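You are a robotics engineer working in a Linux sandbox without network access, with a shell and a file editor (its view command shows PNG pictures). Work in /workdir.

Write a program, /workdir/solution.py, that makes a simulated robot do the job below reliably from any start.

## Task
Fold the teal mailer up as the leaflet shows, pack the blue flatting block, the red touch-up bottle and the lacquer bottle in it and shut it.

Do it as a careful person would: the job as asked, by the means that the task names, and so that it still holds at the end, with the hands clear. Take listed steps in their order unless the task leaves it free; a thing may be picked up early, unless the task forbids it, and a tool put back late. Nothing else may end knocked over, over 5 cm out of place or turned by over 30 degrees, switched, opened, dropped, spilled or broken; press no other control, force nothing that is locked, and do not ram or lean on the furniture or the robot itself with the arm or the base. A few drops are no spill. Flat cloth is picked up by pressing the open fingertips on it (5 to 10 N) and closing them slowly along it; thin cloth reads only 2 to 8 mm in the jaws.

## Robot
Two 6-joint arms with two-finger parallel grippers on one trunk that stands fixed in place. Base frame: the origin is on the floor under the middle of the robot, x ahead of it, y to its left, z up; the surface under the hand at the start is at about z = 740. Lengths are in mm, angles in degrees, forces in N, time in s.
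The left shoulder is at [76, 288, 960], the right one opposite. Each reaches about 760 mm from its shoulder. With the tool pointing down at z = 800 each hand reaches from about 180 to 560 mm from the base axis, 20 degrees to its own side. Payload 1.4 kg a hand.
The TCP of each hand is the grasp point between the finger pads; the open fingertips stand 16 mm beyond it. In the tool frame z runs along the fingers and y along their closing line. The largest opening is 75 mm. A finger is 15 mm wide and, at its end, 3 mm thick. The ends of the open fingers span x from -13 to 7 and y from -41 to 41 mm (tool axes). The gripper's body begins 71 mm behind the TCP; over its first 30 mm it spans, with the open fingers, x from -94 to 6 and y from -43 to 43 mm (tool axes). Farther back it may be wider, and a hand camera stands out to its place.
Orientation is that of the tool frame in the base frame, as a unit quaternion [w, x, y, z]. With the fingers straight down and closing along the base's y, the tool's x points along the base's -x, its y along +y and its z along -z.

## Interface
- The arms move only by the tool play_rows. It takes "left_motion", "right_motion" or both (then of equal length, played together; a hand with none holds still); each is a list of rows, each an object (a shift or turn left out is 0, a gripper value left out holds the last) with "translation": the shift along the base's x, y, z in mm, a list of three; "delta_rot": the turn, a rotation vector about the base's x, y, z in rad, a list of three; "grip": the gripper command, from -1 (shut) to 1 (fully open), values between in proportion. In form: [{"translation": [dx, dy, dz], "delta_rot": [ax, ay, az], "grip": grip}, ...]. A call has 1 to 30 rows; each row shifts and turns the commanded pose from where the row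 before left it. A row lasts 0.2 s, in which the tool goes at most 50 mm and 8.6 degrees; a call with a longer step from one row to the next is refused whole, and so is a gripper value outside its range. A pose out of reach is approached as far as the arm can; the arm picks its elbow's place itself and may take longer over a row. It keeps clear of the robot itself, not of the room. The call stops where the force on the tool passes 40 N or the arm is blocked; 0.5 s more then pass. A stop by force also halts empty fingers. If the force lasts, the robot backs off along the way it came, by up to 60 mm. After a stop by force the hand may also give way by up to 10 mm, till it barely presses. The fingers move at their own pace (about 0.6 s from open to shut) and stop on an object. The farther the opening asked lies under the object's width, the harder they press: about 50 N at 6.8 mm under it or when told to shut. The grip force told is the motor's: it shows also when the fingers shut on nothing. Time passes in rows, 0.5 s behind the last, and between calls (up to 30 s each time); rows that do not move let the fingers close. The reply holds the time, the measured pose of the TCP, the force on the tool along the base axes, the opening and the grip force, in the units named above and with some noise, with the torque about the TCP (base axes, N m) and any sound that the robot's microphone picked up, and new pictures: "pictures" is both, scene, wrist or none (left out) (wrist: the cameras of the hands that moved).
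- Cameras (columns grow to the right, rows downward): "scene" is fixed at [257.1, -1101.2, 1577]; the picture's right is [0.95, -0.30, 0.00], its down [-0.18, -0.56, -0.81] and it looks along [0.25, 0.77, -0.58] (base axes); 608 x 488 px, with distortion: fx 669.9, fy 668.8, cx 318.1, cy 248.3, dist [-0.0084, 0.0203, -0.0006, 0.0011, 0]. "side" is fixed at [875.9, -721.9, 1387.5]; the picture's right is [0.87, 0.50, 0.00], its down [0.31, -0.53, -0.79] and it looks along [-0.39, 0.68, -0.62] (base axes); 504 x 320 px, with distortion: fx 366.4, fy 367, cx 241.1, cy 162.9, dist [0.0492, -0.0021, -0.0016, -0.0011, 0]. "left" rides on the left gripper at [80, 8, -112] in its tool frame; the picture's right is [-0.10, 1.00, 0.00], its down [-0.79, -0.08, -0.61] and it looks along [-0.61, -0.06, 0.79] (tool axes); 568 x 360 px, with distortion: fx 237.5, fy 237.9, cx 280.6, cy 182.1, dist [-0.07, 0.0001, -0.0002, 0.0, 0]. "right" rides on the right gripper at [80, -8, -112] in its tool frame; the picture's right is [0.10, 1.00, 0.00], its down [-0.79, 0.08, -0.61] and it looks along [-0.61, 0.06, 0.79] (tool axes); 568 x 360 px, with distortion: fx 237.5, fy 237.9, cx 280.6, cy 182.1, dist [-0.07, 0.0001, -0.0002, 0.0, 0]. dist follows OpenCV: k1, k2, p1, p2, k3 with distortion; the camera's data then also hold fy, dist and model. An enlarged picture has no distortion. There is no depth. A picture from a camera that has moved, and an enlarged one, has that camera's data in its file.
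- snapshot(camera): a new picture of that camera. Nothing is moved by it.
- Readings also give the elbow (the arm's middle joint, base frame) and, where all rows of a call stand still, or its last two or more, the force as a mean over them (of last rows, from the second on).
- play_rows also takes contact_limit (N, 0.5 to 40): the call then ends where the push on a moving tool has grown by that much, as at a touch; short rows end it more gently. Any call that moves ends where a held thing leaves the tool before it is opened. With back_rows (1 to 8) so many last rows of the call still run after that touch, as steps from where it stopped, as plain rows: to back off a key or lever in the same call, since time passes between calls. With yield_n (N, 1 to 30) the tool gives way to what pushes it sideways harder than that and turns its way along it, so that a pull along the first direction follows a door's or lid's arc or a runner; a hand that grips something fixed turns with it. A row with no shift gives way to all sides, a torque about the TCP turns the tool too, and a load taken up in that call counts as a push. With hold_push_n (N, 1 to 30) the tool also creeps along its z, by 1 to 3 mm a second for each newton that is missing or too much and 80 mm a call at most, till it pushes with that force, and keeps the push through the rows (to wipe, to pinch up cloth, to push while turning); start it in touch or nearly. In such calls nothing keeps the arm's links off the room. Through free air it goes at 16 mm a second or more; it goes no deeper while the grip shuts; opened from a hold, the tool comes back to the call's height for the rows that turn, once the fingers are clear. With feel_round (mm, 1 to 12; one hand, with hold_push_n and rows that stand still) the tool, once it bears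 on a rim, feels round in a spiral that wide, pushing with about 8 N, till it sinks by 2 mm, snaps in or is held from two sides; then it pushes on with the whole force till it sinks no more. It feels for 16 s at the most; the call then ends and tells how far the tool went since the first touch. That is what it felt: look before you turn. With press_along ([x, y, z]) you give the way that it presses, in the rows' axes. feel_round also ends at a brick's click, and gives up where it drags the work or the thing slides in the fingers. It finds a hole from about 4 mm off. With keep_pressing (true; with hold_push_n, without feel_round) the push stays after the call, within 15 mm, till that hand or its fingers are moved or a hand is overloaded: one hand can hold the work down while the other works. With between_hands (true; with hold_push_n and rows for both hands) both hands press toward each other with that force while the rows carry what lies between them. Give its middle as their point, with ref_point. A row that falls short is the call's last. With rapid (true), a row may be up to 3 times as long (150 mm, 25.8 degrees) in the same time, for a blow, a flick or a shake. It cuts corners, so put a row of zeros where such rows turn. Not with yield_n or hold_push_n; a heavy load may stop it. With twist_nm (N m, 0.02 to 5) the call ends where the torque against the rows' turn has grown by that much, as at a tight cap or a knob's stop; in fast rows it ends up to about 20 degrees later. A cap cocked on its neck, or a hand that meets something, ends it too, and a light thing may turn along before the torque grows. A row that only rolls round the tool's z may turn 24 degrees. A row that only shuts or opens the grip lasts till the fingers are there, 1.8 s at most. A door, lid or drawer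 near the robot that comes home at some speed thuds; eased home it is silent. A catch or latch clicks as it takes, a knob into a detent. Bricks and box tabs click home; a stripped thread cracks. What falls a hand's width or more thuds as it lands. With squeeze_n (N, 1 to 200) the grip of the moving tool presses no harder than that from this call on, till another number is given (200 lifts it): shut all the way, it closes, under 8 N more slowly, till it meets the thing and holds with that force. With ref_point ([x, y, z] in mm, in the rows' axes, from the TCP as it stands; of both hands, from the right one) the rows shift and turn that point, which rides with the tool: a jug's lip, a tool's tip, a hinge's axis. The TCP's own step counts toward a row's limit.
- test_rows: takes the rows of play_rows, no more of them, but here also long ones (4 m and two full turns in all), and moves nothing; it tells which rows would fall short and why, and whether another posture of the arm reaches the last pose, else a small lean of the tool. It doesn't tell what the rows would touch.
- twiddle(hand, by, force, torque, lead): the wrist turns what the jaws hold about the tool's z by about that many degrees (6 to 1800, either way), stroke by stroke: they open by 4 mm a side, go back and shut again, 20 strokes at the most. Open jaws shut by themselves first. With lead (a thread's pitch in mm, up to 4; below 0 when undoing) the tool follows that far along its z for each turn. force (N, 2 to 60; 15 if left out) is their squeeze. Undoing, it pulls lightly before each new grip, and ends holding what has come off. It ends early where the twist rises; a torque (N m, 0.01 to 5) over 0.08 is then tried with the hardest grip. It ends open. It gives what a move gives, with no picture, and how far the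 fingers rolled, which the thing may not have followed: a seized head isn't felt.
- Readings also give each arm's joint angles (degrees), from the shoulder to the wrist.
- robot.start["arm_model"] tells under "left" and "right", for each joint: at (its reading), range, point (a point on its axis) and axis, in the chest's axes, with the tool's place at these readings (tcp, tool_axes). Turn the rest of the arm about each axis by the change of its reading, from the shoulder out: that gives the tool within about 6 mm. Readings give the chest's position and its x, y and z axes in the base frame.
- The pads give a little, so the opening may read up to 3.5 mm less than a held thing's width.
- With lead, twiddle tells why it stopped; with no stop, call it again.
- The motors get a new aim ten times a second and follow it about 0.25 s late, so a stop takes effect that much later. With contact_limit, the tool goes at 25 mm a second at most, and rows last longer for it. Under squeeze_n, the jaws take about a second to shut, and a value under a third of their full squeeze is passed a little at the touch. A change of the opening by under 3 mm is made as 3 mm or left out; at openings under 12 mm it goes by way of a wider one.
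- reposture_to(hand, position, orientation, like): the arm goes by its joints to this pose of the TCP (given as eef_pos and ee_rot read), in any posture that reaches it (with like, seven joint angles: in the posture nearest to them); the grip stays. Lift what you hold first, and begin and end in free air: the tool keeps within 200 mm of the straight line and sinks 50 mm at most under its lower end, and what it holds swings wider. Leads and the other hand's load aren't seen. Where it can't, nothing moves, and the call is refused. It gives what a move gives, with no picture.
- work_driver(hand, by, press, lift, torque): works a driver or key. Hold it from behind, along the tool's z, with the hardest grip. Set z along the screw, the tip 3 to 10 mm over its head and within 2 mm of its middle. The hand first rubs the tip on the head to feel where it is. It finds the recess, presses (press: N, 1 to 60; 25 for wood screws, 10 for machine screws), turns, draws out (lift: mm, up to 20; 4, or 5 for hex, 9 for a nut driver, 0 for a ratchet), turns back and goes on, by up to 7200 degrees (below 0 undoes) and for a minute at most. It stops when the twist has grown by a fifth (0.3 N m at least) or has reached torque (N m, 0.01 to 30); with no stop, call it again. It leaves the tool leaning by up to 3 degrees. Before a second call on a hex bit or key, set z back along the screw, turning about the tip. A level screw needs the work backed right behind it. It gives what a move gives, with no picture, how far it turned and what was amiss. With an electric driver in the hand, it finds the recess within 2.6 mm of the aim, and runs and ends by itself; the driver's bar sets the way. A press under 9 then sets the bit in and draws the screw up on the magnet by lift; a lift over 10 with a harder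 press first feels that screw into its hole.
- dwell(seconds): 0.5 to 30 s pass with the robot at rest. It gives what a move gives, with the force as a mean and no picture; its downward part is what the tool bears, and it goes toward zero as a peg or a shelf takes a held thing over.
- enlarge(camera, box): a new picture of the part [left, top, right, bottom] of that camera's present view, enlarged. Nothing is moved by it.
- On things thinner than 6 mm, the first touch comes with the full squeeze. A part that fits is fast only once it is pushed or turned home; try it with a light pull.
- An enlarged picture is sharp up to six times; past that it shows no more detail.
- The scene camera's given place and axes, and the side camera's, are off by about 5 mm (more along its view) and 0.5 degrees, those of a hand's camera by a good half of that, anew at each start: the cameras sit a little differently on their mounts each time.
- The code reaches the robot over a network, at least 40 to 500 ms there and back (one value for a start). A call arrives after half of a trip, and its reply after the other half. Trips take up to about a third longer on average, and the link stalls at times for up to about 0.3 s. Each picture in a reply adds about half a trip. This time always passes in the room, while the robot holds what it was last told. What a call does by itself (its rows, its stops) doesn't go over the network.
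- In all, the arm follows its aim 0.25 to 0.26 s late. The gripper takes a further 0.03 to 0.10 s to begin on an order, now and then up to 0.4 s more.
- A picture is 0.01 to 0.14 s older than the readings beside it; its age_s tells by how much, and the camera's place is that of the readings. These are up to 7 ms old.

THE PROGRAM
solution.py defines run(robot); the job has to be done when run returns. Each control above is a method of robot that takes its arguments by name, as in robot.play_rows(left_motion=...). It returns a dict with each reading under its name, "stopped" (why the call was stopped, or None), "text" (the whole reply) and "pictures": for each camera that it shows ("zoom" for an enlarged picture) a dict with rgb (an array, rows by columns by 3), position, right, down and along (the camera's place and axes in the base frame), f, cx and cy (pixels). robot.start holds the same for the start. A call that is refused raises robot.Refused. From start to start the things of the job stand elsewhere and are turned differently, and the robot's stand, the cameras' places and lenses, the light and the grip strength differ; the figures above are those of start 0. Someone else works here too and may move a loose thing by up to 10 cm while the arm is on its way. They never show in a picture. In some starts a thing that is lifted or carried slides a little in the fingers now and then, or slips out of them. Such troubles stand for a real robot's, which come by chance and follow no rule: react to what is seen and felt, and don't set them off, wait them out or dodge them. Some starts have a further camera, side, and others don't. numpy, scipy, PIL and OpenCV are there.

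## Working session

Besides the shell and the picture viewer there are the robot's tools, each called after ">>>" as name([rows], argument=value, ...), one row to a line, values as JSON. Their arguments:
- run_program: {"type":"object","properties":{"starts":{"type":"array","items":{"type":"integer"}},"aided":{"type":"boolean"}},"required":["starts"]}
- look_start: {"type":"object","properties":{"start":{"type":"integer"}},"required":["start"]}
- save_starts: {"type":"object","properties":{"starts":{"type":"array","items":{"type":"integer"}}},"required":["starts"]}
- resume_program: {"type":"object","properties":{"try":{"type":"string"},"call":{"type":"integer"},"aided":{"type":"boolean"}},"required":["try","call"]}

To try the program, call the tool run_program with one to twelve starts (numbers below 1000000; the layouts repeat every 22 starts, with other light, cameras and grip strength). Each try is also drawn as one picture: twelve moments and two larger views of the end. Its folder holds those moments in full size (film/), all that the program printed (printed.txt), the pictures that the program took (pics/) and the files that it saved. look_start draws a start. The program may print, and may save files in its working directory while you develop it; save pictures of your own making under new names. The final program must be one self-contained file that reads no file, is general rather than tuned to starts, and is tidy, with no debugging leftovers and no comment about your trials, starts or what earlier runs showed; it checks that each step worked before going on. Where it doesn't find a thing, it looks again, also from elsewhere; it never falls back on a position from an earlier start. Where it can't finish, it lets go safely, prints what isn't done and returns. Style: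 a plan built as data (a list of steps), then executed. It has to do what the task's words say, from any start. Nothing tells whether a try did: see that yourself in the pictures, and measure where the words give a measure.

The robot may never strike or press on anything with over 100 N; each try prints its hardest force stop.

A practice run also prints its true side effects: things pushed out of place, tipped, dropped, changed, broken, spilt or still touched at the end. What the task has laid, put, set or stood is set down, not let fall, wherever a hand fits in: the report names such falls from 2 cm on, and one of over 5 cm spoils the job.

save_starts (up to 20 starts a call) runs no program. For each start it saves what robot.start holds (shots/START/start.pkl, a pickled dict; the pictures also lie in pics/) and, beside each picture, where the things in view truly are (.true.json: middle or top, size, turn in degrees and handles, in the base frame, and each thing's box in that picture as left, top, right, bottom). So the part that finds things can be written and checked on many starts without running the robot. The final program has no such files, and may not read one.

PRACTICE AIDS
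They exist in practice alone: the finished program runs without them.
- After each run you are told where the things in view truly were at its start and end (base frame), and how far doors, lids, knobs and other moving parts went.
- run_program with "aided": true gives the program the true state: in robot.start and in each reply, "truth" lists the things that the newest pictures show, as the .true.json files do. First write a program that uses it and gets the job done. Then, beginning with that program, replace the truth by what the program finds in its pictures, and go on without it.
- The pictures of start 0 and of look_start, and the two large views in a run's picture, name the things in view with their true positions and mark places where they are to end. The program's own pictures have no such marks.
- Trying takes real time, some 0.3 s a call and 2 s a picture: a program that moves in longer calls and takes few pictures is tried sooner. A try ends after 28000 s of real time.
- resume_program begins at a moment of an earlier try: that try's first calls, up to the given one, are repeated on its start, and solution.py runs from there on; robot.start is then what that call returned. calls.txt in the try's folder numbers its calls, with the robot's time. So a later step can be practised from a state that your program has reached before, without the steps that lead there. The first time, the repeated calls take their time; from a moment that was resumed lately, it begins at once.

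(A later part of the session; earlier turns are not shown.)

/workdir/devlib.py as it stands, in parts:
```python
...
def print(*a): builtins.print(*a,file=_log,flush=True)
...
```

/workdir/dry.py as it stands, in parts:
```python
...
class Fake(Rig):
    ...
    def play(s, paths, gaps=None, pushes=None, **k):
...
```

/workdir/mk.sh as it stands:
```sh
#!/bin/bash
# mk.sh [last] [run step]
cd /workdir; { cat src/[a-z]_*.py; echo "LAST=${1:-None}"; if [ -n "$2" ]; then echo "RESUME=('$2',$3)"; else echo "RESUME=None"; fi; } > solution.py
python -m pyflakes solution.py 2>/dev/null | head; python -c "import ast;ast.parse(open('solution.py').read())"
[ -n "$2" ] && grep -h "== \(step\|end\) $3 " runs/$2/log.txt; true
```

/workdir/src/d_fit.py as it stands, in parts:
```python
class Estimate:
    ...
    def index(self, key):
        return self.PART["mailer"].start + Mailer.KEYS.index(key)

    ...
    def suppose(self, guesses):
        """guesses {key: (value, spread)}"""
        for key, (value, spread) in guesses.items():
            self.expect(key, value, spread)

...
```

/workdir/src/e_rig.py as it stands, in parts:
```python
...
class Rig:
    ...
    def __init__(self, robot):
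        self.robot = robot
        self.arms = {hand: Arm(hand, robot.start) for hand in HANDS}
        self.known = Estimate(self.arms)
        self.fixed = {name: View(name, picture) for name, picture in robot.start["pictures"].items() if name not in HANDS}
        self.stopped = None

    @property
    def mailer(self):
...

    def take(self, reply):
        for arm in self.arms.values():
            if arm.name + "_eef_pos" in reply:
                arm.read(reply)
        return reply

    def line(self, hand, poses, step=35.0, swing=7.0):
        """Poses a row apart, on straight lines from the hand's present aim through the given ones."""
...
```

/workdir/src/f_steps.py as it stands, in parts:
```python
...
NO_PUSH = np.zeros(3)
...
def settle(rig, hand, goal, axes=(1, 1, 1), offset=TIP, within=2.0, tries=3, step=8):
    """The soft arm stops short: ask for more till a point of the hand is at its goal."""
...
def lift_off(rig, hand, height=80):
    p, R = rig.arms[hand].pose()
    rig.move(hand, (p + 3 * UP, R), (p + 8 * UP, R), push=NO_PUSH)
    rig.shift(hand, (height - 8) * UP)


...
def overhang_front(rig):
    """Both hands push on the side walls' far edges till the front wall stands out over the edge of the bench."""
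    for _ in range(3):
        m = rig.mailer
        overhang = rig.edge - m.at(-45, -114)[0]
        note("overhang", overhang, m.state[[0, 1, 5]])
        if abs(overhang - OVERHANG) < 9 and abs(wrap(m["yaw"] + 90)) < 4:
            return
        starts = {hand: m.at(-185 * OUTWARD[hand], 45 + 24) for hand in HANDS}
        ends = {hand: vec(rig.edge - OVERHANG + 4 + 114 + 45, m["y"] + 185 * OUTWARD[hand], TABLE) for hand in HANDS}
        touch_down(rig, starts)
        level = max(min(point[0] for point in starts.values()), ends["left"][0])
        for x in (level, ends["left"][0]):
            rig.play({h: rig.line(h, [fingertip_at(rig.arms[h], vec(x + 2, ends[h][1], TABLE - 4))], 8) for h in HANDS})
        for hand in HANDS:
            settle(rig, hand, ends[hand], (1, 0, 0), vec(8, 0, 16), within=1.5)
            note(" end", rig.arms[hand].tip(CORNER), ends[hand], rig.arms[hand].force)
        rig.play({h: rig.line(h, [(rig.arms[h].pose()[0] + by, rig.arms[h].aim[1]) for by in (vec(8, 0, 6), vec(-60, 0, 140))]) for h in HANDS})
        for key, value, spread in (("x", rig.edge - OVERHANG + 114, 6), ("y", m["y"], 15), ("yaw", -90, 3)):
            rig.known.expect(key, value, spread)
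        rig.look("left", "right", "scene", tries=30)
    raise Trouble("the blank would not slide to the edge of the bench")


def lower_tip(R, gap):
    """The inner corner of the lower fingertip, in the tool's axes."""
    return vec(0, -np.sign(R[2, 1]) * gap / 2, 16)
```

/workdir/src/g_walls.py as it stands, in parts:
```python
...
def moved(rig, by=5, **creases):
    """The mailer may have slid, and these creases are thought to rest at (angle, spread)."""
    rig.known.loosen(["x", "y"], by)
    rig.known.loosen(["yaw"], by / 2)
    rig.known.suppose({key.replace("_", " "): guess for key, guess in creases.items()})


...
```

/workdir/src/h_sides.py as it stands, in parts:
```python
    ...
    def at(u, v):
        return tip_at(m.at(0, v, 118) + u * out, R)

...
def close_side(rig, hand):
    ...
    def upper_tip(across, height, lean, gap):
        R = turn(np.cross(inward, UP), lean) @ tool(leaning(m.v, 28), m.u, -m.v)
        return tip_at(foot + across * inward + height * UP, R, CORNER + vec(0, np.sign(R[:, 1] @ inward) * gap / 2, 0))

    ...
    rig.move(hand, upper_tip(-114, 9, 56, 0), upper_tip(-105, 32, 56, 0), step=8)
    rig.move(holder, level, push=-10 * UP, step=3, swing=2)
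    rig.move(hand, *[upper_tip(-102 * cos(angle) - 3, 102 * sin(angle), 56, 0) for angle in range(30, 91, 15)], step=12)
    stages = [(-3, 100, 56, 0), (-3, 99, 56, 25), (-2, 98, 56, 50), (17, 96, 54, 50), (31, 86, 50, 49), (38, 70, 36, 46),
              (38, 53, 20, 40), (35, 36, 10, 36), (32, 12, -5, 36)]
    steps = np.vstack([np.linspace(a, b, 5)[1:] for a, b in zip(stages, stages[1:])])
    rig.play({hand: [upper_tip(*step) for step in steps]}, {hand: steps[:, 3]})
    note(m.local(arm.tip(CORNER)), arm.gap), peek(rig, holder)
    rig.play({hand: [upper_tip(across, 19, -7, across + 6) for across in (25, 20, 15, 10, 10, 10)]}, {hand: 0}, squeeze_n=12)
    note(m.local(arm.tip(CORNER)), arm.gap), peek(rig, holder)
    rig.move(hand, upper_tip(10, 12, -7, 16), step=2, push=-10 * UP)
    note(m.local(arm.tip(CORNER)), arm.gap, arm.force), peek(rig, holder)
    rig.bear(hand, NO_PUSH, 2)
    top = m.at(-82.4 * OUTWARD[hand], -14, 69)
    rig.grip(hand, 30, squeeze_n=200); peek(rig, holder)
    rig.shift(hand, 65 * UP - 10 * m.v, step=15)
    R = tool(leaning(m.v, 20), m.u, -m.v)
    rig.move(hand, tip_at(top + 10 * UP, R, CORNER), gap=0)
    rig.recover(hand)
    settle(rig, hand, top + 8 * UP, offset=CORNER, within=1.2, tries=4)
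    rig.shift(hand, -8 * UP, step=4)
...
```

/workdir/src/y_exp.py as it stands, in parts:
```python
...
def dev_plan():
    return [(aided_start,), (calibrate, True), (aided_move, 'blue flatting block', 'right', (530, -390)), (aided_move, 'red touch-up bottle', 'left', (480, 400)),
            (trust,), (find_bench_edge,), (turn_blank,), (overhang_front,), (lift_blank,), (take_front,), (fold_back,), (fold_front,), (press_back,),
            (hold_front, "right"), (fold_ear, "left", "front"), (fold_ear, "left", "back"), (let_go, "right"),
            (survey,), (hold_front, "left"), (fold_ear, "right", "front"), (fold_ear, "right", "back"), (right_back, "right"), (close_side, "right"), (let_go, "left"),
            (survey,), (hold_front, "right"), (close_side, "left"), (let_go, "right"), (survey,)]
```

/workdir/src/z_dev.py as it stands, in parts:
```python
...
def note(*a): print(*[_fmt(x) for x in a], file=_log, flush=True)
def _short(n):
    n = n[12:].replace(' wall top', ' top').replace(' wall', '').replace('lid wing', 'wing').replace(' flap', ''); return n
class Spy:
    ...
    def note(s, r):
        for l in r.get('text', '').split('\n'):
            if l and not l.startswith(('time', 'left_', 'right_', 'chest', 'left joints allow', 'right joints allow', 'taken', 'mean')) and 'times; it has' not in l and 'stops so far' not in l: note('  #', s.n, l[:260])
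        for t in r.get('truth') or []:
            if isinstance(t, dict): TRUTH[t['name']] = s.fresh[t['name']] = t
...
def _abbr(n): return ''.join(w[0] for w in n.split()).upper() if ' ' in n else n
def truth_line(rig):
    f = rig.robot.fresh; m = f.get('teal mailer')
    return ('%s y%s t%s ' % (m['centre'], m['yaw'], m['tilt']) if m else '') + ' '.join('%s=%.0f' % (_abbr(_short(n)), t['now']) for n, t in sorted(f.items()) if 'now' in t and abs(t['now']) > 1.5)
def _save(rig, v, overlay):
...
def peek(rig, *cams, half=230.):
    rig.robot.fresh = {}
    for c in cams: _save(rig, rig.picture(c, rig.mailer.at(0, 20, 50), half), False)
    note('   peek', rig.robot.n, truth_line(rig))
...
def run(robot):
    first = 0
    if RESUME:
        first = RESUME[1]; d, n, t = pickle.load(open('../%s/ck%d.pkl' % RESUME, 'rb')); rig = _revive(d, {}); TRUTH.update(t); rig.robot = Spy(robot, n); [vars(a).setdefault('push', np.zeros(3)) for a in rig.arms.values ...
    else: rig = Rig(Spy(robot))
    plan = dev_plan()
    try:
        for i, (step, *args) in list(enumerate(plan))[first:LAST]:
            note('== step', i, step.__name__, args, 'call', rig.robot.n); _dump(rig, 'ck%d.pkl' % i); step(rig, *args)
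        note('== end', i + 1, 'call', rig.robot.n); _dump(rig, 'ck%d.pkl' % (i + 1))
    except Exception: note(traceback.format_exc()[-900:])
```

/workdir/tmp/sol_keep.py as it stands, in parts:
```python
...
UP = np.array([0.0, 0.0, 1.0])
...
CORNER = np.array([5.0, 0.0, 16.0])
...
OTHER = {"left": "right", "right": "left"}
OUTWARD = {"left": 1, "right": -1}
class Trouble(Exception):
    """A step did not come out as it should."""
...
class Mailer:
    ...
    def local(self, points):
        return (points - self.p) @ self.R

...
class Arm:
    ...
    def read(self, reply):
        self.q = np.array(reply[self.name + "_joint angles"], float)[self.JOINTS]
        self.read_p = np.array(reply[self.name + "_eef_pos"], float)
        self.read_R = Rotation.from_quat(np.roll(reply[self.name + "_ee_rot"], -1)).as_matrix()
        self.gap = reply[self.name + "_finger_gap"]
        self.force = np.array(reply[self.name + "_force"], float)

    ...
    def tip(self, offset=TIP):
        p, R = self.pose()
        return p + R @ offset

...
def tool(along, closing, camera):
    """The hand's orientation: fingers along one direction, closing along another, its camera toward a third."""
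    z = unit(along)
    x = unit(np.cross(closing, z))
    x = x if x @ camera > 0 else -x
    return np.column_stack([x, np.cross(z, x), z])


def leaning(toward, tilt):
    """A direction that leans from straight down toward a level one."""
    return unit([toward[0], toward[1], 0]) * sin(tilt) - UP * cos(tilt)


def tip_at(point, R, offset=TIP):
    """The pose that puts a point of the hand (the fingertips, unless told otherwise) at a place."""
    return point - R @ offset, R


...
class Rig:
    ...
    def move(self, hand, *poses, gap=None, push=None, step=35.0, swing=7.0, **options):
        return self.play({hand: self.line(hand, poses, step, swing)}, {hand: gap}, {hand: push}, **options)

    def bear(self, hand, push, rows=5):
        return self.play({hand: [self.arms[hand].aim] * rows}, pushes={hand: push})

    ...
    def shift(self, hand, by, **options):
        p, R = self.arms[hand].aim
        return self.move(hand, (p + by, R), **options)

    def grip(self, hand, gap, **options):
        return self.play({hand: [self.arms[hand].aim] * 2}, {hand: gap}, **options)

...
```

View /workdir/m.jpg

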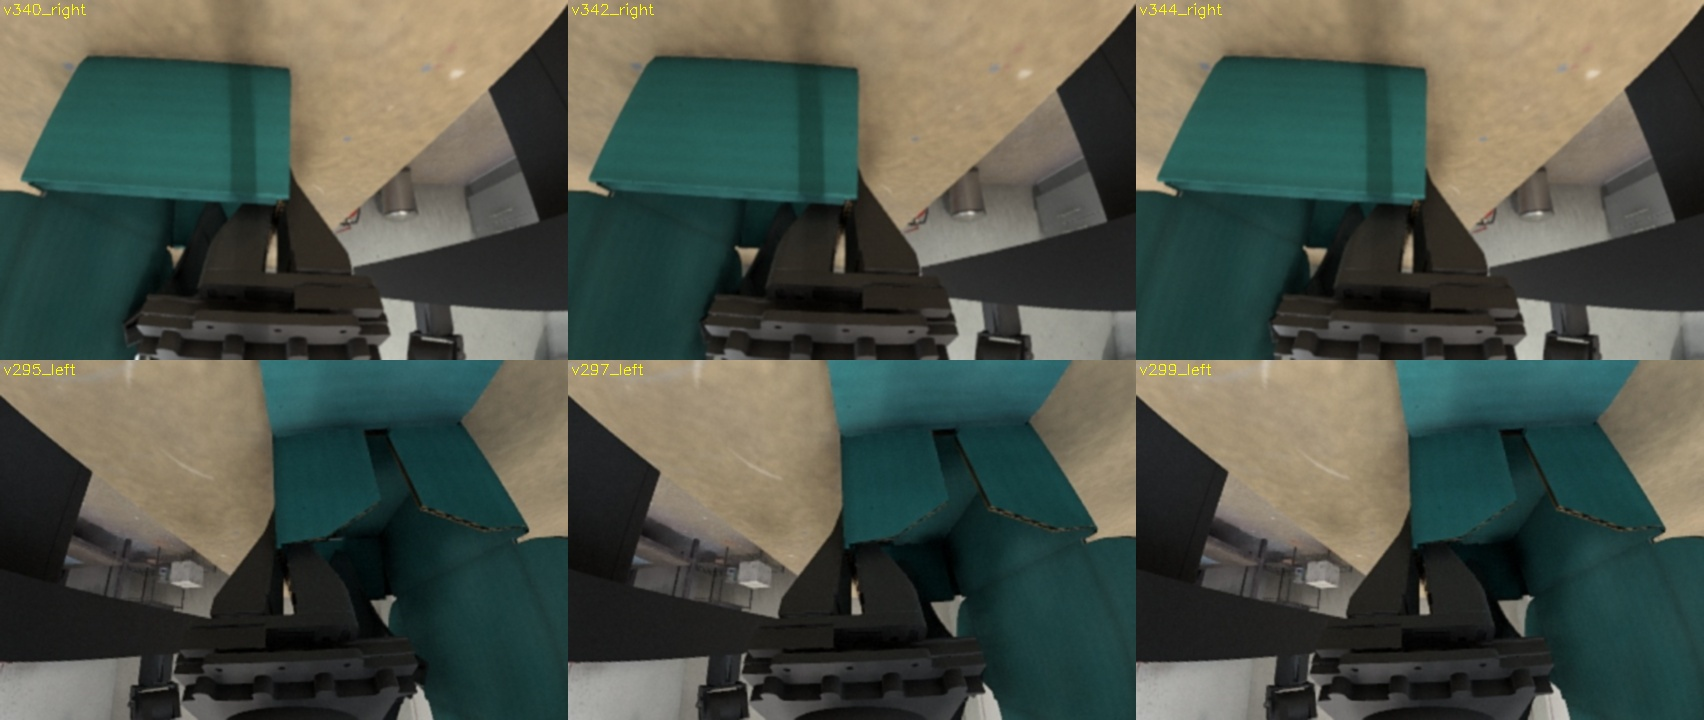

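```bash
cd /workdir && python - <<'E'
import re
p='src/h_sides.py'; s=open(p).read()
a=s.index("    rig.play({hand: [upper_tip(across, 19, -7"); b=s.index("    rig.bear(hand, NO_PUSH, 2)")
s=s[:a]+'''    rig.play({hand: [upper_tip(across, 17, -7, across + 6) for across in (25, 20, 15, 10, 10, 10)]}, {hand: 0}, squeeze_n=12)
    for squeeze in (12, 18, 25, 35, 50):
        rig.grip(hand, 0, squeeze_n=squeeze)
        note(squeeze, m.local(arm.tip(CORNER)), arm.gap), peek(rig, holder)
        if arm.gap < 15.5:
            break
    rig.move(hand, upper_tip(10, 12, -7, 16), step=2, push=-10 * UP, squeeze_n=12, gap=0)
    note(m.local(arm.tip(CORNER)), arm.gap, arm.force), peek(rig, holder)
'''+s[b:]
open(p,'w').write(s)
E
./mk.sh 27 052_start8 26
```

```text
== step 26 close_side [left] call 330
```

>>> resume_program(try="052_start8", call=330, aided=true)

```text
start 8: the program ran to its end; ended at 648 s after 32 calls; force stops 0; side effects: kit box front is still touched; picture: runs/053_start8/film.png
truly, at the start (base frame, mm): teal mailer middle [442.0, 18.0, 741.0], turned 162.0 degrees; blue flatting block middle [456.0, -307.0, 750.0], turned -114.0 degrees; teal mailer inside top [440.0, 15.0, 743.0], turned 162.0 degrees; red touch-up bottle middle [403.0, 218.0, 760.0], turned 129.0 degrees; lacquer bottle middle [560.0, 326.0, 760.0], turned -149.0 degrees; teal mailer right lid wing middle [298.0, -103.0, 741.0], turned to 0.0 degrees (shut 90.0, open 0.0); teal mailer right back ear middle [318.0, -25.0, 741.0], turned to 0.0 degrees (shut 90.0, open 0.0); teal mailer right front ear middle [368.0, 127.0, 741.0], turned to -0.0 degrees (shut 90.0, open 0.0); teal mailer lid middle [391.0, -135.0, 741.0], turned to -0.0 degrees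 (shut 90.0, open 0.0); teal mailer back wall middle [416.0, -59.0, 741.0], turned to -0.0 degrees (shut 90.0, open 0.0); teal mailer tuck flap middle [367.0, -207.0, 741.0], turned to -0.0 degrees (shut 90.0, open 0.0); teal mailer right wall top middle [295.0, 67.0, 741.0], turned to -0.0 degrees (shut 90.0, open 0.0); teal mailer right outer wall middle [329.0, 56.0, 741.0], turned to -0.0 degrees (shut 90.0, open 0.0); teal mailer right inner wall middle [262.0, 78.0, 741.0], turned to -0.0 degrees (shut 90.0, open 0.0); teal mailer front wall middle [467.0, 95.0, 741.0], turned to 0.0 degrees (shut 90.0, open 0.0); teal mailer left lid wing middle [484.0, -165.0, 741.0], turned to 0.0 degrees (shut 90.0, open 0.0)
truly, at the end (base frame, mm): teal mailer middle [411.0, -2.0, 741.0], turned -93.0 degrees; blue flatting block middle [541.0, -392.0, 750.0], turned -115.0 degrees; red touch-up bottle middle [478.0, 411.0, 760.0], turned 129.0 degrees; lacquer bottle middle [560.0, 326.0, 760.0], turned -149.0 degrees; teal mailer front wall middle [362.0, 0.0, 774.0], turned to 90.4 degrees (shut 90.0, open 0.0); teal mailer right outer wall middle [407.0, -88.0, 774.0], turned to 89.6 degrees (shut 90.0, open 0.0); teal mailer right wall top middle [407.0, -85.0, 807.0], turned to 89.3 degrees (shut 90.0, open 0.0); teal mailer back wall middle [460.0, -5.0, 774.0], turned to 89.3 degrees (shut 90.0, open 0.0); teal mailer left front ear middle [388.0, 81.0, 772.0], turned to 89.4 degrees (shut 90.0, open 0.0); teal mailer lid middle [463.0, -5.0, 854.0], turned to -1.5 degrees (shut 90.0, open 0.0); teal mailer right lid wing middle [457.0, -103.0, 853.0], turned to 0.9 degrees (shut 90.0, open 0.0); teal mailer left inner wall middle [415.0, 76.0, 776.0], turned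 to 98.7 degrees (shut 90.0, open 0.0); teal mailer left wall top middle [415.0, 80.0, 807.0], turned to 80.6 degrees (shut 90.0, open 0.0); teal mailer left outer wall middle [415.0, 83.0, 774.0], turned to 89.6 degrees (shut 90.0, open 0.0); teal mailer left back ear middle [443.0, 79.0, 773.0], turned to 89.4 degrees (shut 90.0, open 0.0); teal mailer left lid wing middle [468.0, 93.0, 853.0], turned to -0.9 degrees (shut 90.0, open 0.0)
truly, parts that move: teal mailer right lid wing turns from 90 (shut) to 0 (open) degrees: 0 at the start, 0 to 0.9 on the way, 0.9 at the end; teal mailer right back ear turns from 90 (shut) to 0 (open) degrees: 0 at the start, 0 to 89.4 on the way, 89.4 at the end; teal mailer right front ear turns from 90 (shut) to 0 (open) degrees: -0 at the start, -0 to -0 on the way, -0 at the end; teal mailer lid turns from 90 (shut) to 0 (open) degrees: -0 at the start, -3.4 to -0 on the way, -1.5 at the end; teal mailer back wall turns from 90 (shut) to 0 (open) degrees: -0 at the start, -0 to 89.3 on the way, 89.3 at the end; teal mailer tuck flap turns from 90 (shut) to 0 (open) degrees: -0 at the start, -1.2 to -0 on the way, -1.2 at the end; teal mailer right wall top turns from 90 (shut) to 0 (open) degrees: -0 at the start, -0 to 89.3 on the way, 89.3 at the end; teal mailer right outer wall turns from 90 (shut) to 0 (open) degrees: -0 at the start, -0 to 89.6 on the way, 89.6 at the end
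```

```bash
cd /workdir && ./lg
```

```text
--- 053_start8
== step 26 close_side [left] call 330
[-64.1 2.7 23.2] 34.3
peek 340 [412.0, -3.0, 741.0] y-93.0 t0 back=88 front=90 LBE=90 LFE=90 LI=54 LO=90 LT=99 lid=-3 RBE=89 RI=90 RO=90 RT=89
12 [-69.6 2. 24.2] 23.1
peek 343 [412.0, -3.0, 741.0] y-93.0 t0 back=88 front=90 LBE=90 LFE=90 LI=78 LO=90 LT=86 lid=-2 RBE=89 RI=90 RO=90 RT=89
18 [-75.9 1.9 24. ] 10.1
peek 345 [412.0, -3.0, 741.0] y-93.0 t0 back=88 front=90 LBE=90 LFE=90 LI=108 LO=90 LT=72 lid=-2 RBE=89 RI=90 RO=90 RT=89
[-74.1 -1.2 21.9] 9.9 [-1.9 0.9 12. ]
peek 347 [412.0, -3.0, 741.0] y-93.0 t0 back=88 front=90 LBE=90 LFE=90 LI=107 LO=90 LT=73 lid=-2 RBE=89 RI=90 RO=90 RT=89
peek 350 [412.0, -3.0, 741.0] y-93.0 t0 back=88 front=90 LBE=89 LFE=89 LI=102 LO=90 LT=77 RBE=89 RI=90 RO=90 RT=89
# 351 heard: click
[-119.9 -86.4 10.7] [ 0. -0.6 -0.2]
peek 357 [411.0, -2.0, 741.0] y-93.0 t0 back=89 front=90 LBE=89 LFE=89 LI=99 LO=90 LT=81 RBE=89 RI=90 RO=90 RT=89
look 362 [0.41 0.11] [400.4 -6.9 740. 0. -0. -94.2] front=89 back=88 lid=2 LFE=90 LBE=90 LO=91 LT=90 LI=90 RFE=90 RBE=90 RO=90 RT=90 RI=90 | true [411.0, -2.0, 741.0] y-93.0 t0 back=89 front=90 LBE=89 LFE=89 LI=99 LO=90 LT=81 RO=90 RT=89
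== end 27 call 362
```

```bash
cd /workdir && tail -22 runs/053*/calls.txt | cut -c1-330
```

```text
341 627.6 s play_rows
342 628.6 s play_rows
343 628.7 s snapshot
344 630.7 s play_rows
345 630.8 s snapshot
346 632.2 s play_rows
347 632.3 s snapshot
348 633.5 s play_rows
349 634.7 s play_rows
350 634.8 s snapshot
351 636.5 s play_rows
352 637.5 s play_rows
353 638.3 s play_rows
354 639.1 s play_rows
355 640.1 s play_rows
356 643.1 s play_rows
357 643.2 s snapshot
358 644.6 s play_rows
359 645.4 s play_rows
360 647.5 s play_rows
361 647.5 s snapshot
362 647.7 s enlarge
```

View /workdir/runs/053_start8/film.png

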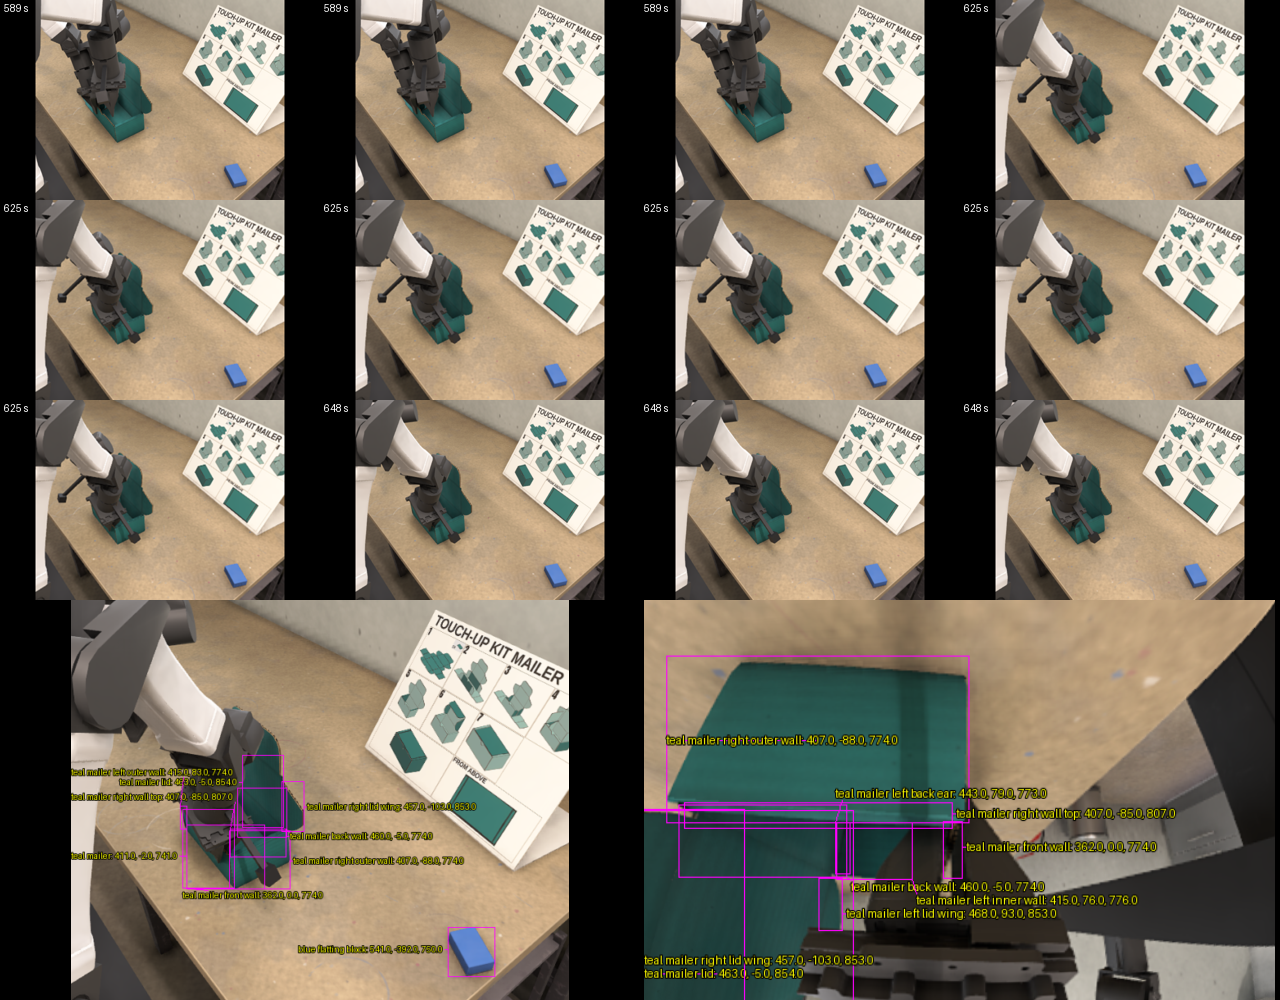

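```bash
cd /workdir
python - <<'E'
p='src/h_sides.py'; s=open(p).read()
a=s.index("    rig.play({hand: [upper_tip(across, 17, -7")
s=s[:a]+'''    for _ in range(3):
        rig.play({hand: [upper_tip(across, 17, -7, across + 6) for across in (25, 20, 15, 10, 10, 10)]}, {hand: 0}, squeeze_n=12)
        for squeeze in (15, 20, 28, 40):
            if arm.gap > 15.5:
                rig.grip(hand, 0, squeeze_n=squeeze)
        note(m.local(arm.tip(CORNER)), arm.gap), peek(rig, holder)
        rig.move(hand, upper_tip(10, 12, -7, 16), step=1.5, gap=0, push=-4 * UP, squeeze_n=5)
        note(m.local(arm.tip(CORNER)), arm.gap), peek(rig, holder)
        rig.move(hand, upper_tip(16, 14, 0, 22), gap=22, push=NO_PUSH)
        rig.grip(hand, 22)
        rig.grip(hand, 0, squeeze_n=3)
        note(m.local(arm.tip(CORNER)), arm.gap), peek(rig, holder)
        if arm.gap < 13:
            break
    else:
        raise Trouble(f"the {hand} wall's tab would not stay in the floor")
    slid = (arm.tip() - m.at(-82.4 * OUTWARD[hand], 0)) @ m.u * m.u
    rig.known.suppose({"x": (m["x"] + slid[0], 3), "y": (m["y"] + slid[1], 3)})
    rig.grip(hand, 30, squeeze_n=200)
    rig.shift(hand, 65 * UP - 10 * m.v, step=15)
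    moved(rig, 3, **{f"{hand} {name}": (90, 3) for name in ("outer", "top", "inner", "front ear", "back ear")}, back=(88, 2))


def seat_side(rig, hand):
    """Press on top of a side wall, so that its tab goes right home."""
    m, arm = rig.mailer, rig.arms[hand]
    top, inward = m.at(-81 * OUTWARD[hand], -8, 68), OUTWARD[hand] * m.u
    R = tool(leaning(inward, 10), m.v, -inward)
    rig.move(hand, tip_at(top + 40 * UP, R), tip_at(top + 12 * UP, R), gap=30)
    settle(rig, hand, top + 10 * UP, within=1.5)
    rig.shift(hand, -10 * UP, step=4)
    rig.bear(hand, -30 * UP, 12)
    note(m.local(arm.tip()), arm.force), peek(rig, OTHER[hand])
    rig.bear(hand, NO_PUSH)
    lift_off(rig, hand, 60)
'''
open(p,'w').write(s)
p='src/y_exp.py'; s=open(p).read()
a=s.index('(close_side, "right")')
s=s[:a]+'''(close_side, "right"), (let_go, "left"),
            (survey,), (seat_side, "right"), (survey,), (hold_front, "right"), (close_side, "left"), (let_go, "right"), (survey,), (seat_side, "left"), (survey,)]
'''
open(p,'w').write(s)
E
./mk.sh None 048_start8 22
```

```text
== step 22 close_side [right] call 285
```

>>> resume_program(try="048_start8", call=285, aided=true)

```text
start 8: the program ran to its end; ended at 663 s after 86 calls; force stops 0; side effects: none; picture: runs/054_start8/film.png
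truly, at the start (base frame, mm): teal mailer middle [442.0, 18.0, 741.0], turned 162.0 degrees; blue flatting block middle [456.0, -307.0, 750.0], turned -114.0 degrees; teal mailer inside top [440.0, 15.0, 743.0], turned 162.0 degrees; red touch-up bottle middle [403.0, 218.0, 760.0], turned 129.0 degrees; lacquer bottle middle [560.0, 326.0, 760.0], turned -149.0 degrees; teal mailer right lid wing middle [298.0, -103.0, 741.0], turned to 0.0 degrees (shut 90.0, open 0.0); teal mailer right back ear middle [318.0, -25.0, 741.0], turned to 0.0 degrees (shut 90.0, open 0.0); teal mailer right front ear middle [368.0, 127.0, 741.0], turned to -0.0 degrees (shut 90.0, open 0.0); teal mailer lid middle [391.0, -135.0, 741.0], turned to -0.0 degrees (shut 90.0, open 0.0); teal mailer back wall middle [416.0, -59.0, 741.0], turned to -0.0 degrees (shut 90.0, open 0.0); teal mailer tuck flap middle [367.0, -207.0, 741.0], turned to -0.0 degrees (shut 90.0, open 0.0); teal mailer right wall top middle [295.0, 67.0, 741.0], turned to -0.0 degrees (shut 90.0, open 0.0); teal mailer right outer wall middle [329.0, 56.0, 741.0], turned to -0.0 degrees (shut 90.0, open 0.0); teal mailer right inner wall middle [262.0, 78.0, 741.0], turned to -0.0 degrees (shut 90.0, open 0.0); teal mailer front wall middle [467.0, 95.0, 741.0], turned to 0.0 degrees (shut 90.0, open 0.0); teal mailer left lid wing middle [484.0, -165.0, 741.0], turned to 0.0 degrees (shut 90.0, open 0.0)
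truly, at the end (base frame, mm): teal mailer middle [413.0, -5.0, 741.0], turned -93.0 degrees; blue flatting block middle [541.0, -392.0, 750.0], turned -115.0 degrees; teal mailer inside top [417.0, -5.0, 743.0], turned -93.0 degrees; red touch-up bottle middle [478.0, 411.0, 760.0], turned 129.0 degrees; lacquer bottle middle [560.0, 326.0, 760.0], turned -149.0 degrees; teal mailer left inner wall middle [418.0, 90.0, 805.0], turned to 62.7 degrees (shut 90.0, open 0.0); teal mailer right wall top middle [408.0, -87.0, 806.0], turned to 92.0 degrees (shut 90.0, open 0.0); teal mailer right lid wing middle [458.0, -105.0, 853.0], turned to 1.3 degrees (shut 90.0, open 0.0); teal mailer left wall top middle [419.0, 122.0, 795.0], turned to 54.8 degrees (shut 90.0, open 0.0); teal mailer left lid wing middle [469.0, 91.0, 853.0], turned to 0.9 degrees (shut 90.0, open 0.0); teal mailer left front ear middle [390.0, 80.0, 772.0], turned to 87.7 degrees (shut 90.0, open 0.0); teal mailer right front ear middle [381.0, -86.0, 772.0], turned to 89.4 degrees (shut 90.0, open 0.0); teal mailer right outer wall middle [408.0, -91.0, 774.0], turned to 89.6 degrees (shut 90.0, open 0.0); teal mailer right inner wall middle [408.0, -84.0, 775.0], turned to 87.4 degrees (shut 90.0, open 0.0); teal mailer left outer wall middle [418.0, 102.0, 767.0], turned to 50.2 degrees (shut 90.0, open 0.0); teal mailer tuck flap middle [464.0, -7.0, 930.0], turned to 1.1 degrees (shut 90.0, open 0.0)
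truly, parts that move: teal mailer right lid wing turns from 90 (shut) to 0 (open) degrees: 0 at the start, 0 to 1.5 on the way, 1.3 at the end; teal mailer right back ear turns from 90 (shut) to 0 (open) degrees: 0 at the start, 0 to 91.5 on the way, 89.4 at the end; teal mailer right front ear turns from 90 (shut) to 0 (open) degrees: -0 at the start, -0 to 93.6 on the way, 89.4 at the end; teal mailer lid turns from 90 (shut) to 0 (open) degrees: -0 at the start, -0 to 2.3 on the way, 0.9 at the end; teal mailer back wall turns from 90 (shut) to 0 (open) degrees: -0 at the start, -0 to 88.5 on the way, 88.5 at the end; teal mailer tuck flap turns from 90 (shut) to 0 (open) degrees: -0 at the start, -1.4 to 1.1 on the way, 1.1 at the end; teal mailer right wall top turns from 90 (shut) to 0 (open) degrees: -0 at the start, -0.8 to 92.2 on the way, 92 at the end; teal mailer right outer wall turns from 90 (shut) to 0 (open) degrees: -0 at the start, -0 to 90.5 on the way, 89.6 at the end
```

```bash
cd /workdir && ./lg
```

```text
--- 054_start8
== step 22 close_side [right] call 285
[66.4 -1.4 25. ] 34.3
peek 295 [414.0, 5.0, 741.0] y-93.0 t0 back=82 front=90 LBE=84 LFE=88 RBE=90 RFE=90 RI=65 RO=90 RT=88
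[78.7 -1.7 25.5] 10.9
peek 298 [414.0, 5.0, 741.0] y-93.0 t0 back=82 front=90 LBE=84 LFE=88 RBE=90 RFE=90 RI=108 RO=90 RT=72
[77.7 -2.9 23.3] 10.9
peek 300 [414.0, 5.0, 741.0] y-93.0 t0 back=82 front=90 LBE=84 LFE=88 RBE=90 RFE=90 RI=106 RO=90 RT=74
[ 79.4 -10.7 13.3] 8.8
peek 304 [414.0, 5.0, 742.0] y-93.0 t0 back=82 front=90 LBE=84 LFE=88 RBE=89 RFE=89 RI=103 RO=90 RT=77
== step 23 let_go [left] call 306
== step 24 survey [] call 309
look 313 [0.50 0.24 0.32] [404.4 -1. 740. 0. -0. -93.7] front=89 back=82 lid=2 LFE=85 LBE=83 RFE=90 RBE=90 RO=91 RT=90 RI=90 | true [415.0, 3.0, 741.0] y-93.0 t0 front=90 LBE=84 LFE=88 RBE=89 RFE=89 RI=102 RO=90 RT=77
== step 25 seat_side [right] call 313
# 317 the right forearm leant on something, up to 5 N
# 317 heard: click
[ 90.8 -14.8 59.2] [ 2.4 1.3 24.2]
peek 318 [415.0, 1.0, 754.0] y-93.0 t9 back=88 front=88 LFE=88 lid=2 RBE=89 RFE=89 RI=87 RO=90 RT=92
== step 26 survey [] call 321
look 325 [0.44 0.19 0.19] [404.5 -1.3 740. 0. 0. -93.8] front=89 back=82 lid=2 LFE=85 LBE=83 RFE=90 RBE=90 RO=92 RT=90 RI=90 | true [415.0, 0.0, 741.0] y-93.0 t0 LBE=84 LFE=88 lid=2 RBE=89 RFE=89 RI=87 RO=90 RT=92
== step 27 hold_front [right] call 325
pinch 2.1
== step 28 close_side [left] call 330
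[-61.1 6.6 24.9] 36.9
peek 340 [419.0, -13.0, 741.0] y-97.0 t0 front=90 LBE=89 LFE=89 LI=60 LO=89 LT=98 RBE=89 RFE=89 RI=87 RO=90 RT=92
[-69.8 2.2 25.7] 12.2
peek 344 [416.0, -10.0, 741.0] y-95.0 t0 front=90 LBE=90 LFE=90 LI=110 LO=90 LT=69 RBE=89 RFE=89 RI=87 RO=90 RT=92
[-71. 1.4 23.9] 9.4
peek 346 [416.0, -10.0, 741.0] y-95.0 t0 front=90 LBE=90 LFE=90 LI=111 LO=90 LT=69 RBE=89 RFE=89 RI=87 RO=90 RT=92
[-70.9 -5.5 15. ] 11.2
peek 350 [415.0, -8.0, 741.0] y-94.0 t0 front=90 LBE=90 LFE=90 LI=108 LO=90 LT=70 RBE=89 RFE=89 RI=87 RO=90 RT=92
== step 29 let_go [right] call 352
== step 30 survey [] call 355
look 359 [0.19 0.28 0.20] [401.7 -9.9 740. 0. -0. -94.4] front=88 back=89 lid=2 LFE=90 LBE=90 LO=90 LT=90 LI=90 RFE=90 RBE=90 RO=92 RT=90 RI=90 | true [413.0, -5.0, 741.0] y-93.0 t0 LFE=88 LI=62 LO=51 LT=53 RFE=89 RI=87 RO=90 RT=92
== step 31 seat_side [left] call 359
[-82.8 -13. 61.4] [ 0.8 -0.7 28.4]
peek 364 [413.0, -5.0, 742.0] y-93.0 t0 back=88 front=90 LBE=85 LFE=88 LI=64 LO=50 LT=55 RT=92
== step 32 survey [] call 367
look 371 [0.21 0.29 0.19] [402. -9.5 740. 0. -0. -94.4] front=88 back=89 lid=2 LFE=90 LBE=90 LO=90 LT=90 LI=90 RFE=90 RBE=90 RO=92 RT=90 RI=90 | true [413.0, -5.0, 741.0] y-93.0 t0 LFE=88 LI=63 LO=50 LT=55 RFE=89 RI=87 RO=90 RT=92
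== end 33 call 371
```

```bash
cd /workdir && python - <<'E'
p='src/h_sides.py'; s=open(p).read()
a=s.index("    for _ in range(3):"); b=s.index("    slid = ")
s=s[:a]+'''    rig.play({hand: [upper_tip(across, 17, -7, across + 6) for across in (25, 20, 15, 10, 10, 10)]}, {hand: 0}, squeeze_n=12)
    for squeeze in (15, 20, 28, 40):
        if arm.gap > 15.5:
            rig.grip(hand, 0, squeeze_n=squeeze)
    note(m.local(arm.tip(CORNER)), arm.gap), peek(rig, holder)
    for squeeze in (10, 6, 16, 24):
        rig.grip(hand, 0, squeeze_n=squeeze)
        note(squeeze, m.local(arm.tip(CORNER)), arm.gap), peek(rig, holder)
        rig.move(hand, upper_tip(10, 8, -7, 16), step=1.5, push=-(1.1 * squeeze + 2) * UP)
        note(' dragged', m.local(arm.tip(CORNER)), arm.gap, arm.force), peek(rig, holder)
        rig.bear(hand, NO_PUSH, 3)
        rig.grip(hand, 18)
        rig.move(hand, upper_tip(12, 30, -7, 18), step=8)
        note(' up', m.local(arm.tip(CORNER)), arm.gap), peek(rig, holder)
'''+s[b:]
open(p,'w').write(s)
p='src/z_dev.py'; s=open(p).read()
s=s.replace("""' '.join('%s=%.0f' % (_abbr(_short(n)), t['now']) for n, t in sorted(f.items()) if 'now' in t and abs(t['now']) > 1.5)""",
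"""' '.join('%s=%.*f' % (_abbr(_short(n)), FINE, t['now']) for n, t in sorted(f.items()) if 'now' in t and abs(t['now']) > 1.5 and (not ONLY or _abbr(_short(n)) in ONLY))""")
open(p,'w').write(s)
E
echo "FINE=1; ONLY=['LI','LO','LT']" > src/y_flags.py; ./mk.sh 29 054_start8 28
```

```text
== step 28 close_side [left] call 330
```

>>> resume_program(try="054_start8", call=330, aided=true)

```text
start 8: the program ran to its end; ended at 671 s after 48 calls; force stops 0; side effects: kit box front is still touched; picture: runs/055_start8/film.png
truly, at the start (base frame, mm): teal mailer middle [442.0, 18.0, 741.0], turned 162.0 degrees; blue flatting block middle [456.0, -307.0, 750.0], turned -114.0 degrees; teal mailer inside top [440.0, 15.0, 743.0], turned 162.0 degrees; red touch-up bottle middle [403.0, 218.0, 760.0], turned 129.0 degrees; lacquer bottle middle [560.0, 326.0, 760.0], turned -149.0 degrees; teal mailer right lid wing middle [298.0, -103.0, 741.0], turned to 0.0 degrees (shut 90.0, open 0.0); teal mailer right back ear middle [318.0, -25.0, 741.0], turned to 0.0 degrees (shut 90.0, open 0.0); teal mailer right front ear middle [368.0, 127.0, 741.0], turned to -0.0 degrees (shut 90.0, open 0.0); teal mailer lid middle [391.0, -135.0, 741.0], turned to -0.0 degrees (shut 90.0, open 0.0); teal mailer back wall middle [416.0, -59.0, 741.0], turned to -0.0 degrees (shut 90.0, open 0.0); teal mailer tuck flap middle [367.0, -207.0, 741.0], turned to -0.0 degrees (shut 90.0, open 0.0); teal mailer right wall top middle [295.0, 67.0, 741.0], turned to -0.0 degrees (shut 90.0, open 0.0); teal mailer right outer wall middle [329.0, 56.0, 741.0], turned to -0.0 degrees (shut 90.0, open 0.0); teal mailer right inner wall middle [262.0, 78.0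, 741.0], turned to -0.0 degrees (shut 90.0, open 0.0); teal mailer front wall middle [467.0, 95.0, 741.0], turned to 0.0 degrees (shut 90.0, open 0.0); teal mailer left lid wing middle [484.0, -165.0, 741.0], turned to 0.0 degrees (shut 90.0, open 0.0)
truly, at the end (base frame, mm): teal mailer middle [413.0, -5.0, 742.0], turned -93.0 degrees; blue flatting block middle [541.0, -392.0, 750.0], turned -115.0 degrees; teal mailer inside top [417.0, -5.0, 743.0], turned -93.0 degrees; red touch-up bottle middle [478.0, 411.0, 760.0], turned 129.0 degrees; teal mailer right front ear middle [382.0, -86.0, 772.0], turned to 89.4 degrees (shut 90.0, open 0.0); teal mailer front wall middle [364.0, -3.0, 774.0], turned to 90.1 degrees (shut 90.0, open 0.0); teal mailer left wall top middle [417.0, 78.0, 807.0], turned to 81.0 degrees (shut 90.0, open 0.0); teal mailer right inner wall middle [410.0, -84.0, 775.0], turned to 87.5 degrees (shut 90.0, open 0.0); teal mailer right outer wall middle [409.0, -91.0, 774.0], turned to 89.6 degrees (shut 90.0, open 0.0); teal mailer right wall top middle [409.0, -88.0, 806.0], turned to 91.9 degrees (shut 90.0, open 0.0); teal mailer left lid wing middle [467.0, 91.0, 854.0], turned to 0.9 degrees (shut 90.0, open 0.0); teal mailer left inner wall middle [417.0, 74.0, 776.0], turned to 98.3 degrees (shut 90.0, open 0.0); teal mailer left front ear middle [390.0, 79.0, 773.0], turned to 89.4 degrees (shut 90.0, open 0.0); teal mailer left outer wall middle [417.0, 81.0, 775.0], turned to 89.6 degrees (shut 90.0, open 0.0); teal mailer right back ear middle [437.0, -89.0, 773.0], turned to 89.4 degrees (shut 90.0, open 0.0); teal mailer left back ear middle [445.0, 76.0, 773.0], turned to 89.4 degrees (shut 90.0, open 0.0)
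truly, parts that move: teal mailer right lid wing turns from 90 (shut) to 0 (open) degrees: 0 at the start, 0 to 1.5 on the way, 1.4 at the end; teal mailer right back ear turns from 90 (shut) to 0 (open) degrees: 0 at the start, 0 to 91.5 on the way, 89.4 at the end; teal mailer right front ear turns from 90 (shut) to 0 (open) degrees: -0 at the start, -0 to 93.6 on the way, 89.4 at the end; teal mailer lid turns from 90 (shut) to 0 (open) degrees: -0 at the start, -0 to 2.3 on the way, 1.9 at the end; teal mailer back wall turns from 90 (shut) to 0 (open) degrees: -0 at the start, -0 to 89.2 on the way, 89.2 at the end; teal mailer tuck flap turns from 90 (shut) to 0 (open) degrees: -0 at the start, -1.4 to -0 on the way, -1 at the end; teal mailer right wall top turns from 90 (shut) to 0 (open) degrees: -0 at the start, -0.8 to 92.2 on the way, 91.9 at the end; teal mailer right outer wall turns from 90 (shut) to 0 (open) degrees: -0 at the start, -0 to 90.5 on the way, 89.6 at the end
```

```bash
cd /workdir && ./lg
```

```text
--- 055_start8
== step 28 close_side [left] call 330
[-61.2 6.7 24.8] 36.9
peek 340 [419.0, -14.0, 741.0] y-97.0 t0 LI=58.8 LO=89.0 LT=98.1
[-70.5 2.2 25.4] 9.6
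peek 344 [416.0, -10.0, 741.0] y-95.0 t0 LI=109.2 LO=90.4 LT=70.9
10 [-70.4 1.9 25.2] 9.4
peek 346 [416.0, -10.0, 741.0] y-95.0 t0 LI=109.4 LO=90.4 LT=70.7
dragged [-69.7 -0.5 22.2] 9.1 [-2.9 1.4 18.4]
peek 348 [416.0, -10.0, 741.0] y-95.0 t0 LI=109.5 LO=90.4 LT=70.6
up [-75.9 -6.9 26. ] 18.2
peek 352 [415.0, -9.0, 742.0] y-94.0 t0 LI=100.5 LO=89.7 LT=79.8
6 [-72.8 -7.8 26.8] 9.9
peek 354 [415.0, -8.0, 742.0] y-93.0 t0 LI=102.4 LO=90.3 LT=77.9
# 355 heard: click
dragged [-72.7 -7.3 14.2] 9.9 [-0.8 0.3 7.7]
peek 356 [414.0, -8.0, 741.0] y-93.0 t0 LI=100.4 LO=90.4 LT=79.9
up [-77.3 -8. 26.6] 18.2
peek 360 [414.0, -7.0, 742.0] y-93.0 t0 LI=99.9 LO=89.7 LT=80.4
16 [-74.6 -8.3 27.7] 10.7
peek 362 [414.0, -7.0, 742.0] y-93.0 t0 LI=100.4 LO=90.4 LT=79.9
dragged [-73.7 -13.7 18.6] 9.4 [-4. 2.2 25.2]
peek 364 [414.0, -7.0, 741.0] y-93.0 t0 LI=100.1 LO=90.4 LT=80.2
up [-77.6 -7.5 25.7] 18.5
peek 368 [414.0, -7.0, 742.0] y-93.0 t0 LI=99.1 LO=89.7 LT=81.2
24 [-74.4 -7. 27.3] 9.6
peek 370 [414.0, -6.0, 742.0] y-93.0 t0 LI=100.3 LO=90.4 LT=80.0
dragged [-76.7 -16.8 14.9] 9.4 [-3.4 1. 30.9]
peek 372 [414.0, -6.0, 741.0] y-93.0 t0 LI=95.6 LO=90.4 LT=84.9
up [-78.5 -9.3 24.9] 18.5
peek 376 [414.0, -6.0, 742.0] y-93.0 t0 LI=96.6 LO=89.7 LT=83.7
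== end 29 call 378
```

```bash
cd /workdir
python - <<'E'
p='src/h_sides.py'; s=open(p).read()
a=s.index("    rig.play({hand: [upper_tip(across, 17, -7"); b=s.index("    slid = ")
s=s[:a]+'''    clicks = rig.clicks
    for squeeze in (6, 12, 20, 6, 12, 24):
        rig.play({hand: [upper_tip(across, 20, -7, across + 6) for across in (20, 15, 10, 10, 10)]}, {hand: 0}, squeeze_n=12)
        for harder in (15, 20, 28, 40):
            if arm.gap > 14:
                rig.grip(hand, 0, squeeze_n=harder)
        note(m.local(arm.tip(CORNER)), arm.gap), peek(rig, holder)
        rig.move(hand, upper_tip(12, 28, -7, 18), gap=17, step=8)
        rig.grip(hand, 0, squeeze_n=squeeze)
        rig.move(hand, upper_tip(10, 12, -7, 16), step=2, push=-(1.1 * squeeze + 2) * UP)
        rig.bear(hand, NO_PUSH, 3)
        note(m.local(arm.tip(CORNER)), arm.gap), peek(rig, holder)
        if rig.clicks > clicks:
            break
        rig.grip(hand, 18)
    else:
        raise Trouble(f"the {hand} wall's tab would not click into the floor")
'''+s[b:]
s=s.replace("top, inward = m.at(-81 * OUTWARD[hand], -8, 68)","top, inward = m.at(-80 * OUTWARD[hand], -8, 68)").replace("R = tool(leaning(inward, 10), m.v, -inward)","R = tool(-UP, m.v, -inward)").replace("rig.bear(hand, -30 * UP, 12)","rig.bear(hand, 3 * inward - 22 * UP, 12)")
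open(p,'w').write(s)
p='src/e_rig.py'; s=open(p).read()
s=s.replace("        self.stopped = None\n","        self.stopped = None\n        self.clicks = 0\n",1)
s=s.replace("    def take(self, reply):\n","    def take(self, reply):\n        self.clicks += sum(line.count(\"click\") for line in reply[\"text\"].split(\"\\n\") if line.startswith(\"heard\"))\n")
open(p,'w').write(s)
p='src/z_dev.py'; s=open(p).read()
s=s.replace("rig.robot = Spy(robot, n);","rig.robot = Spy(robot, n); vars(rig).setdefault('clicks', 0);")
open(p,'w').write(s)
E
echo "FINE=0; ONLY=['LI','LO','LT','RI','RO','RT']" > src/y_flags.py; ./mk.sh None 048_start8 22; python - <<'E'
import pickle,json,glob
d=pickle.load(open('/workdir/shots/8/start.pkl','rb')); print(d.keys())
for f in sorted(glob.glob('/workdir/shots/8/pics/*.true.json'))[:1]:
    t=json.load(open(f)); 
    for x in (t if isinstance(t,list) else t.get('things',t)):
        if 'bottle' in x['name'] or 'block' in x['name'] or x['name'].endswith('inside'): print(x)
E
```

```text
== step 22 close_side [right] call 285
dict_keys(['stopped', 'text', 'time', 'left_eef_pos', 'left_ee_rot', 'left_force', 'left_wrist_torque', 'left_finger_gap', 'left_grip_force', 'left_joint angles', 'left_elbow', 'right_eef_pos', 'right_ee_rot', 'right_force', 'right_wrist_torque', 'right_finger_gap', 'right_grip_force', 'right_joint angles', 'right_elbow', 'chest position', 'chest axes', 'pictures', 'arm_model'])
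{'name': 'blue flatting block', 'centre': [456.0, -307.0, 750.0], 'size': [60.0, 38.0, 20.0], 'yaw': -114.0, 'tilt': 0, 'foot_top_z': [740.0, 760.0], 'box': [4, 159, 46, 190]}
{'name': 'teal mailer inside', 'top': [440.0, 15.0, 743.0], 'size': [127.0, 71.0], 'yaw': 162.0}
{'name': 'red touch-up bottle', 'centre': [403.0, 218.0, 760.0], 'size': [32.0, 32.0, 40.0], 'yaw': 129.0, 'tilt': 0, 'foot_top_z': [740.0, 780.0], 'box': [294, 107, 318, 136]}
{'name': 'lacquer bottle', 'centre': [560.0, 326.0, 760.0], 'size': [32.0, 32.0, 40.0], 'yaw': -149.0, 'tilt': 0, 'foot_top_z': [740.0, 780.0]}
```

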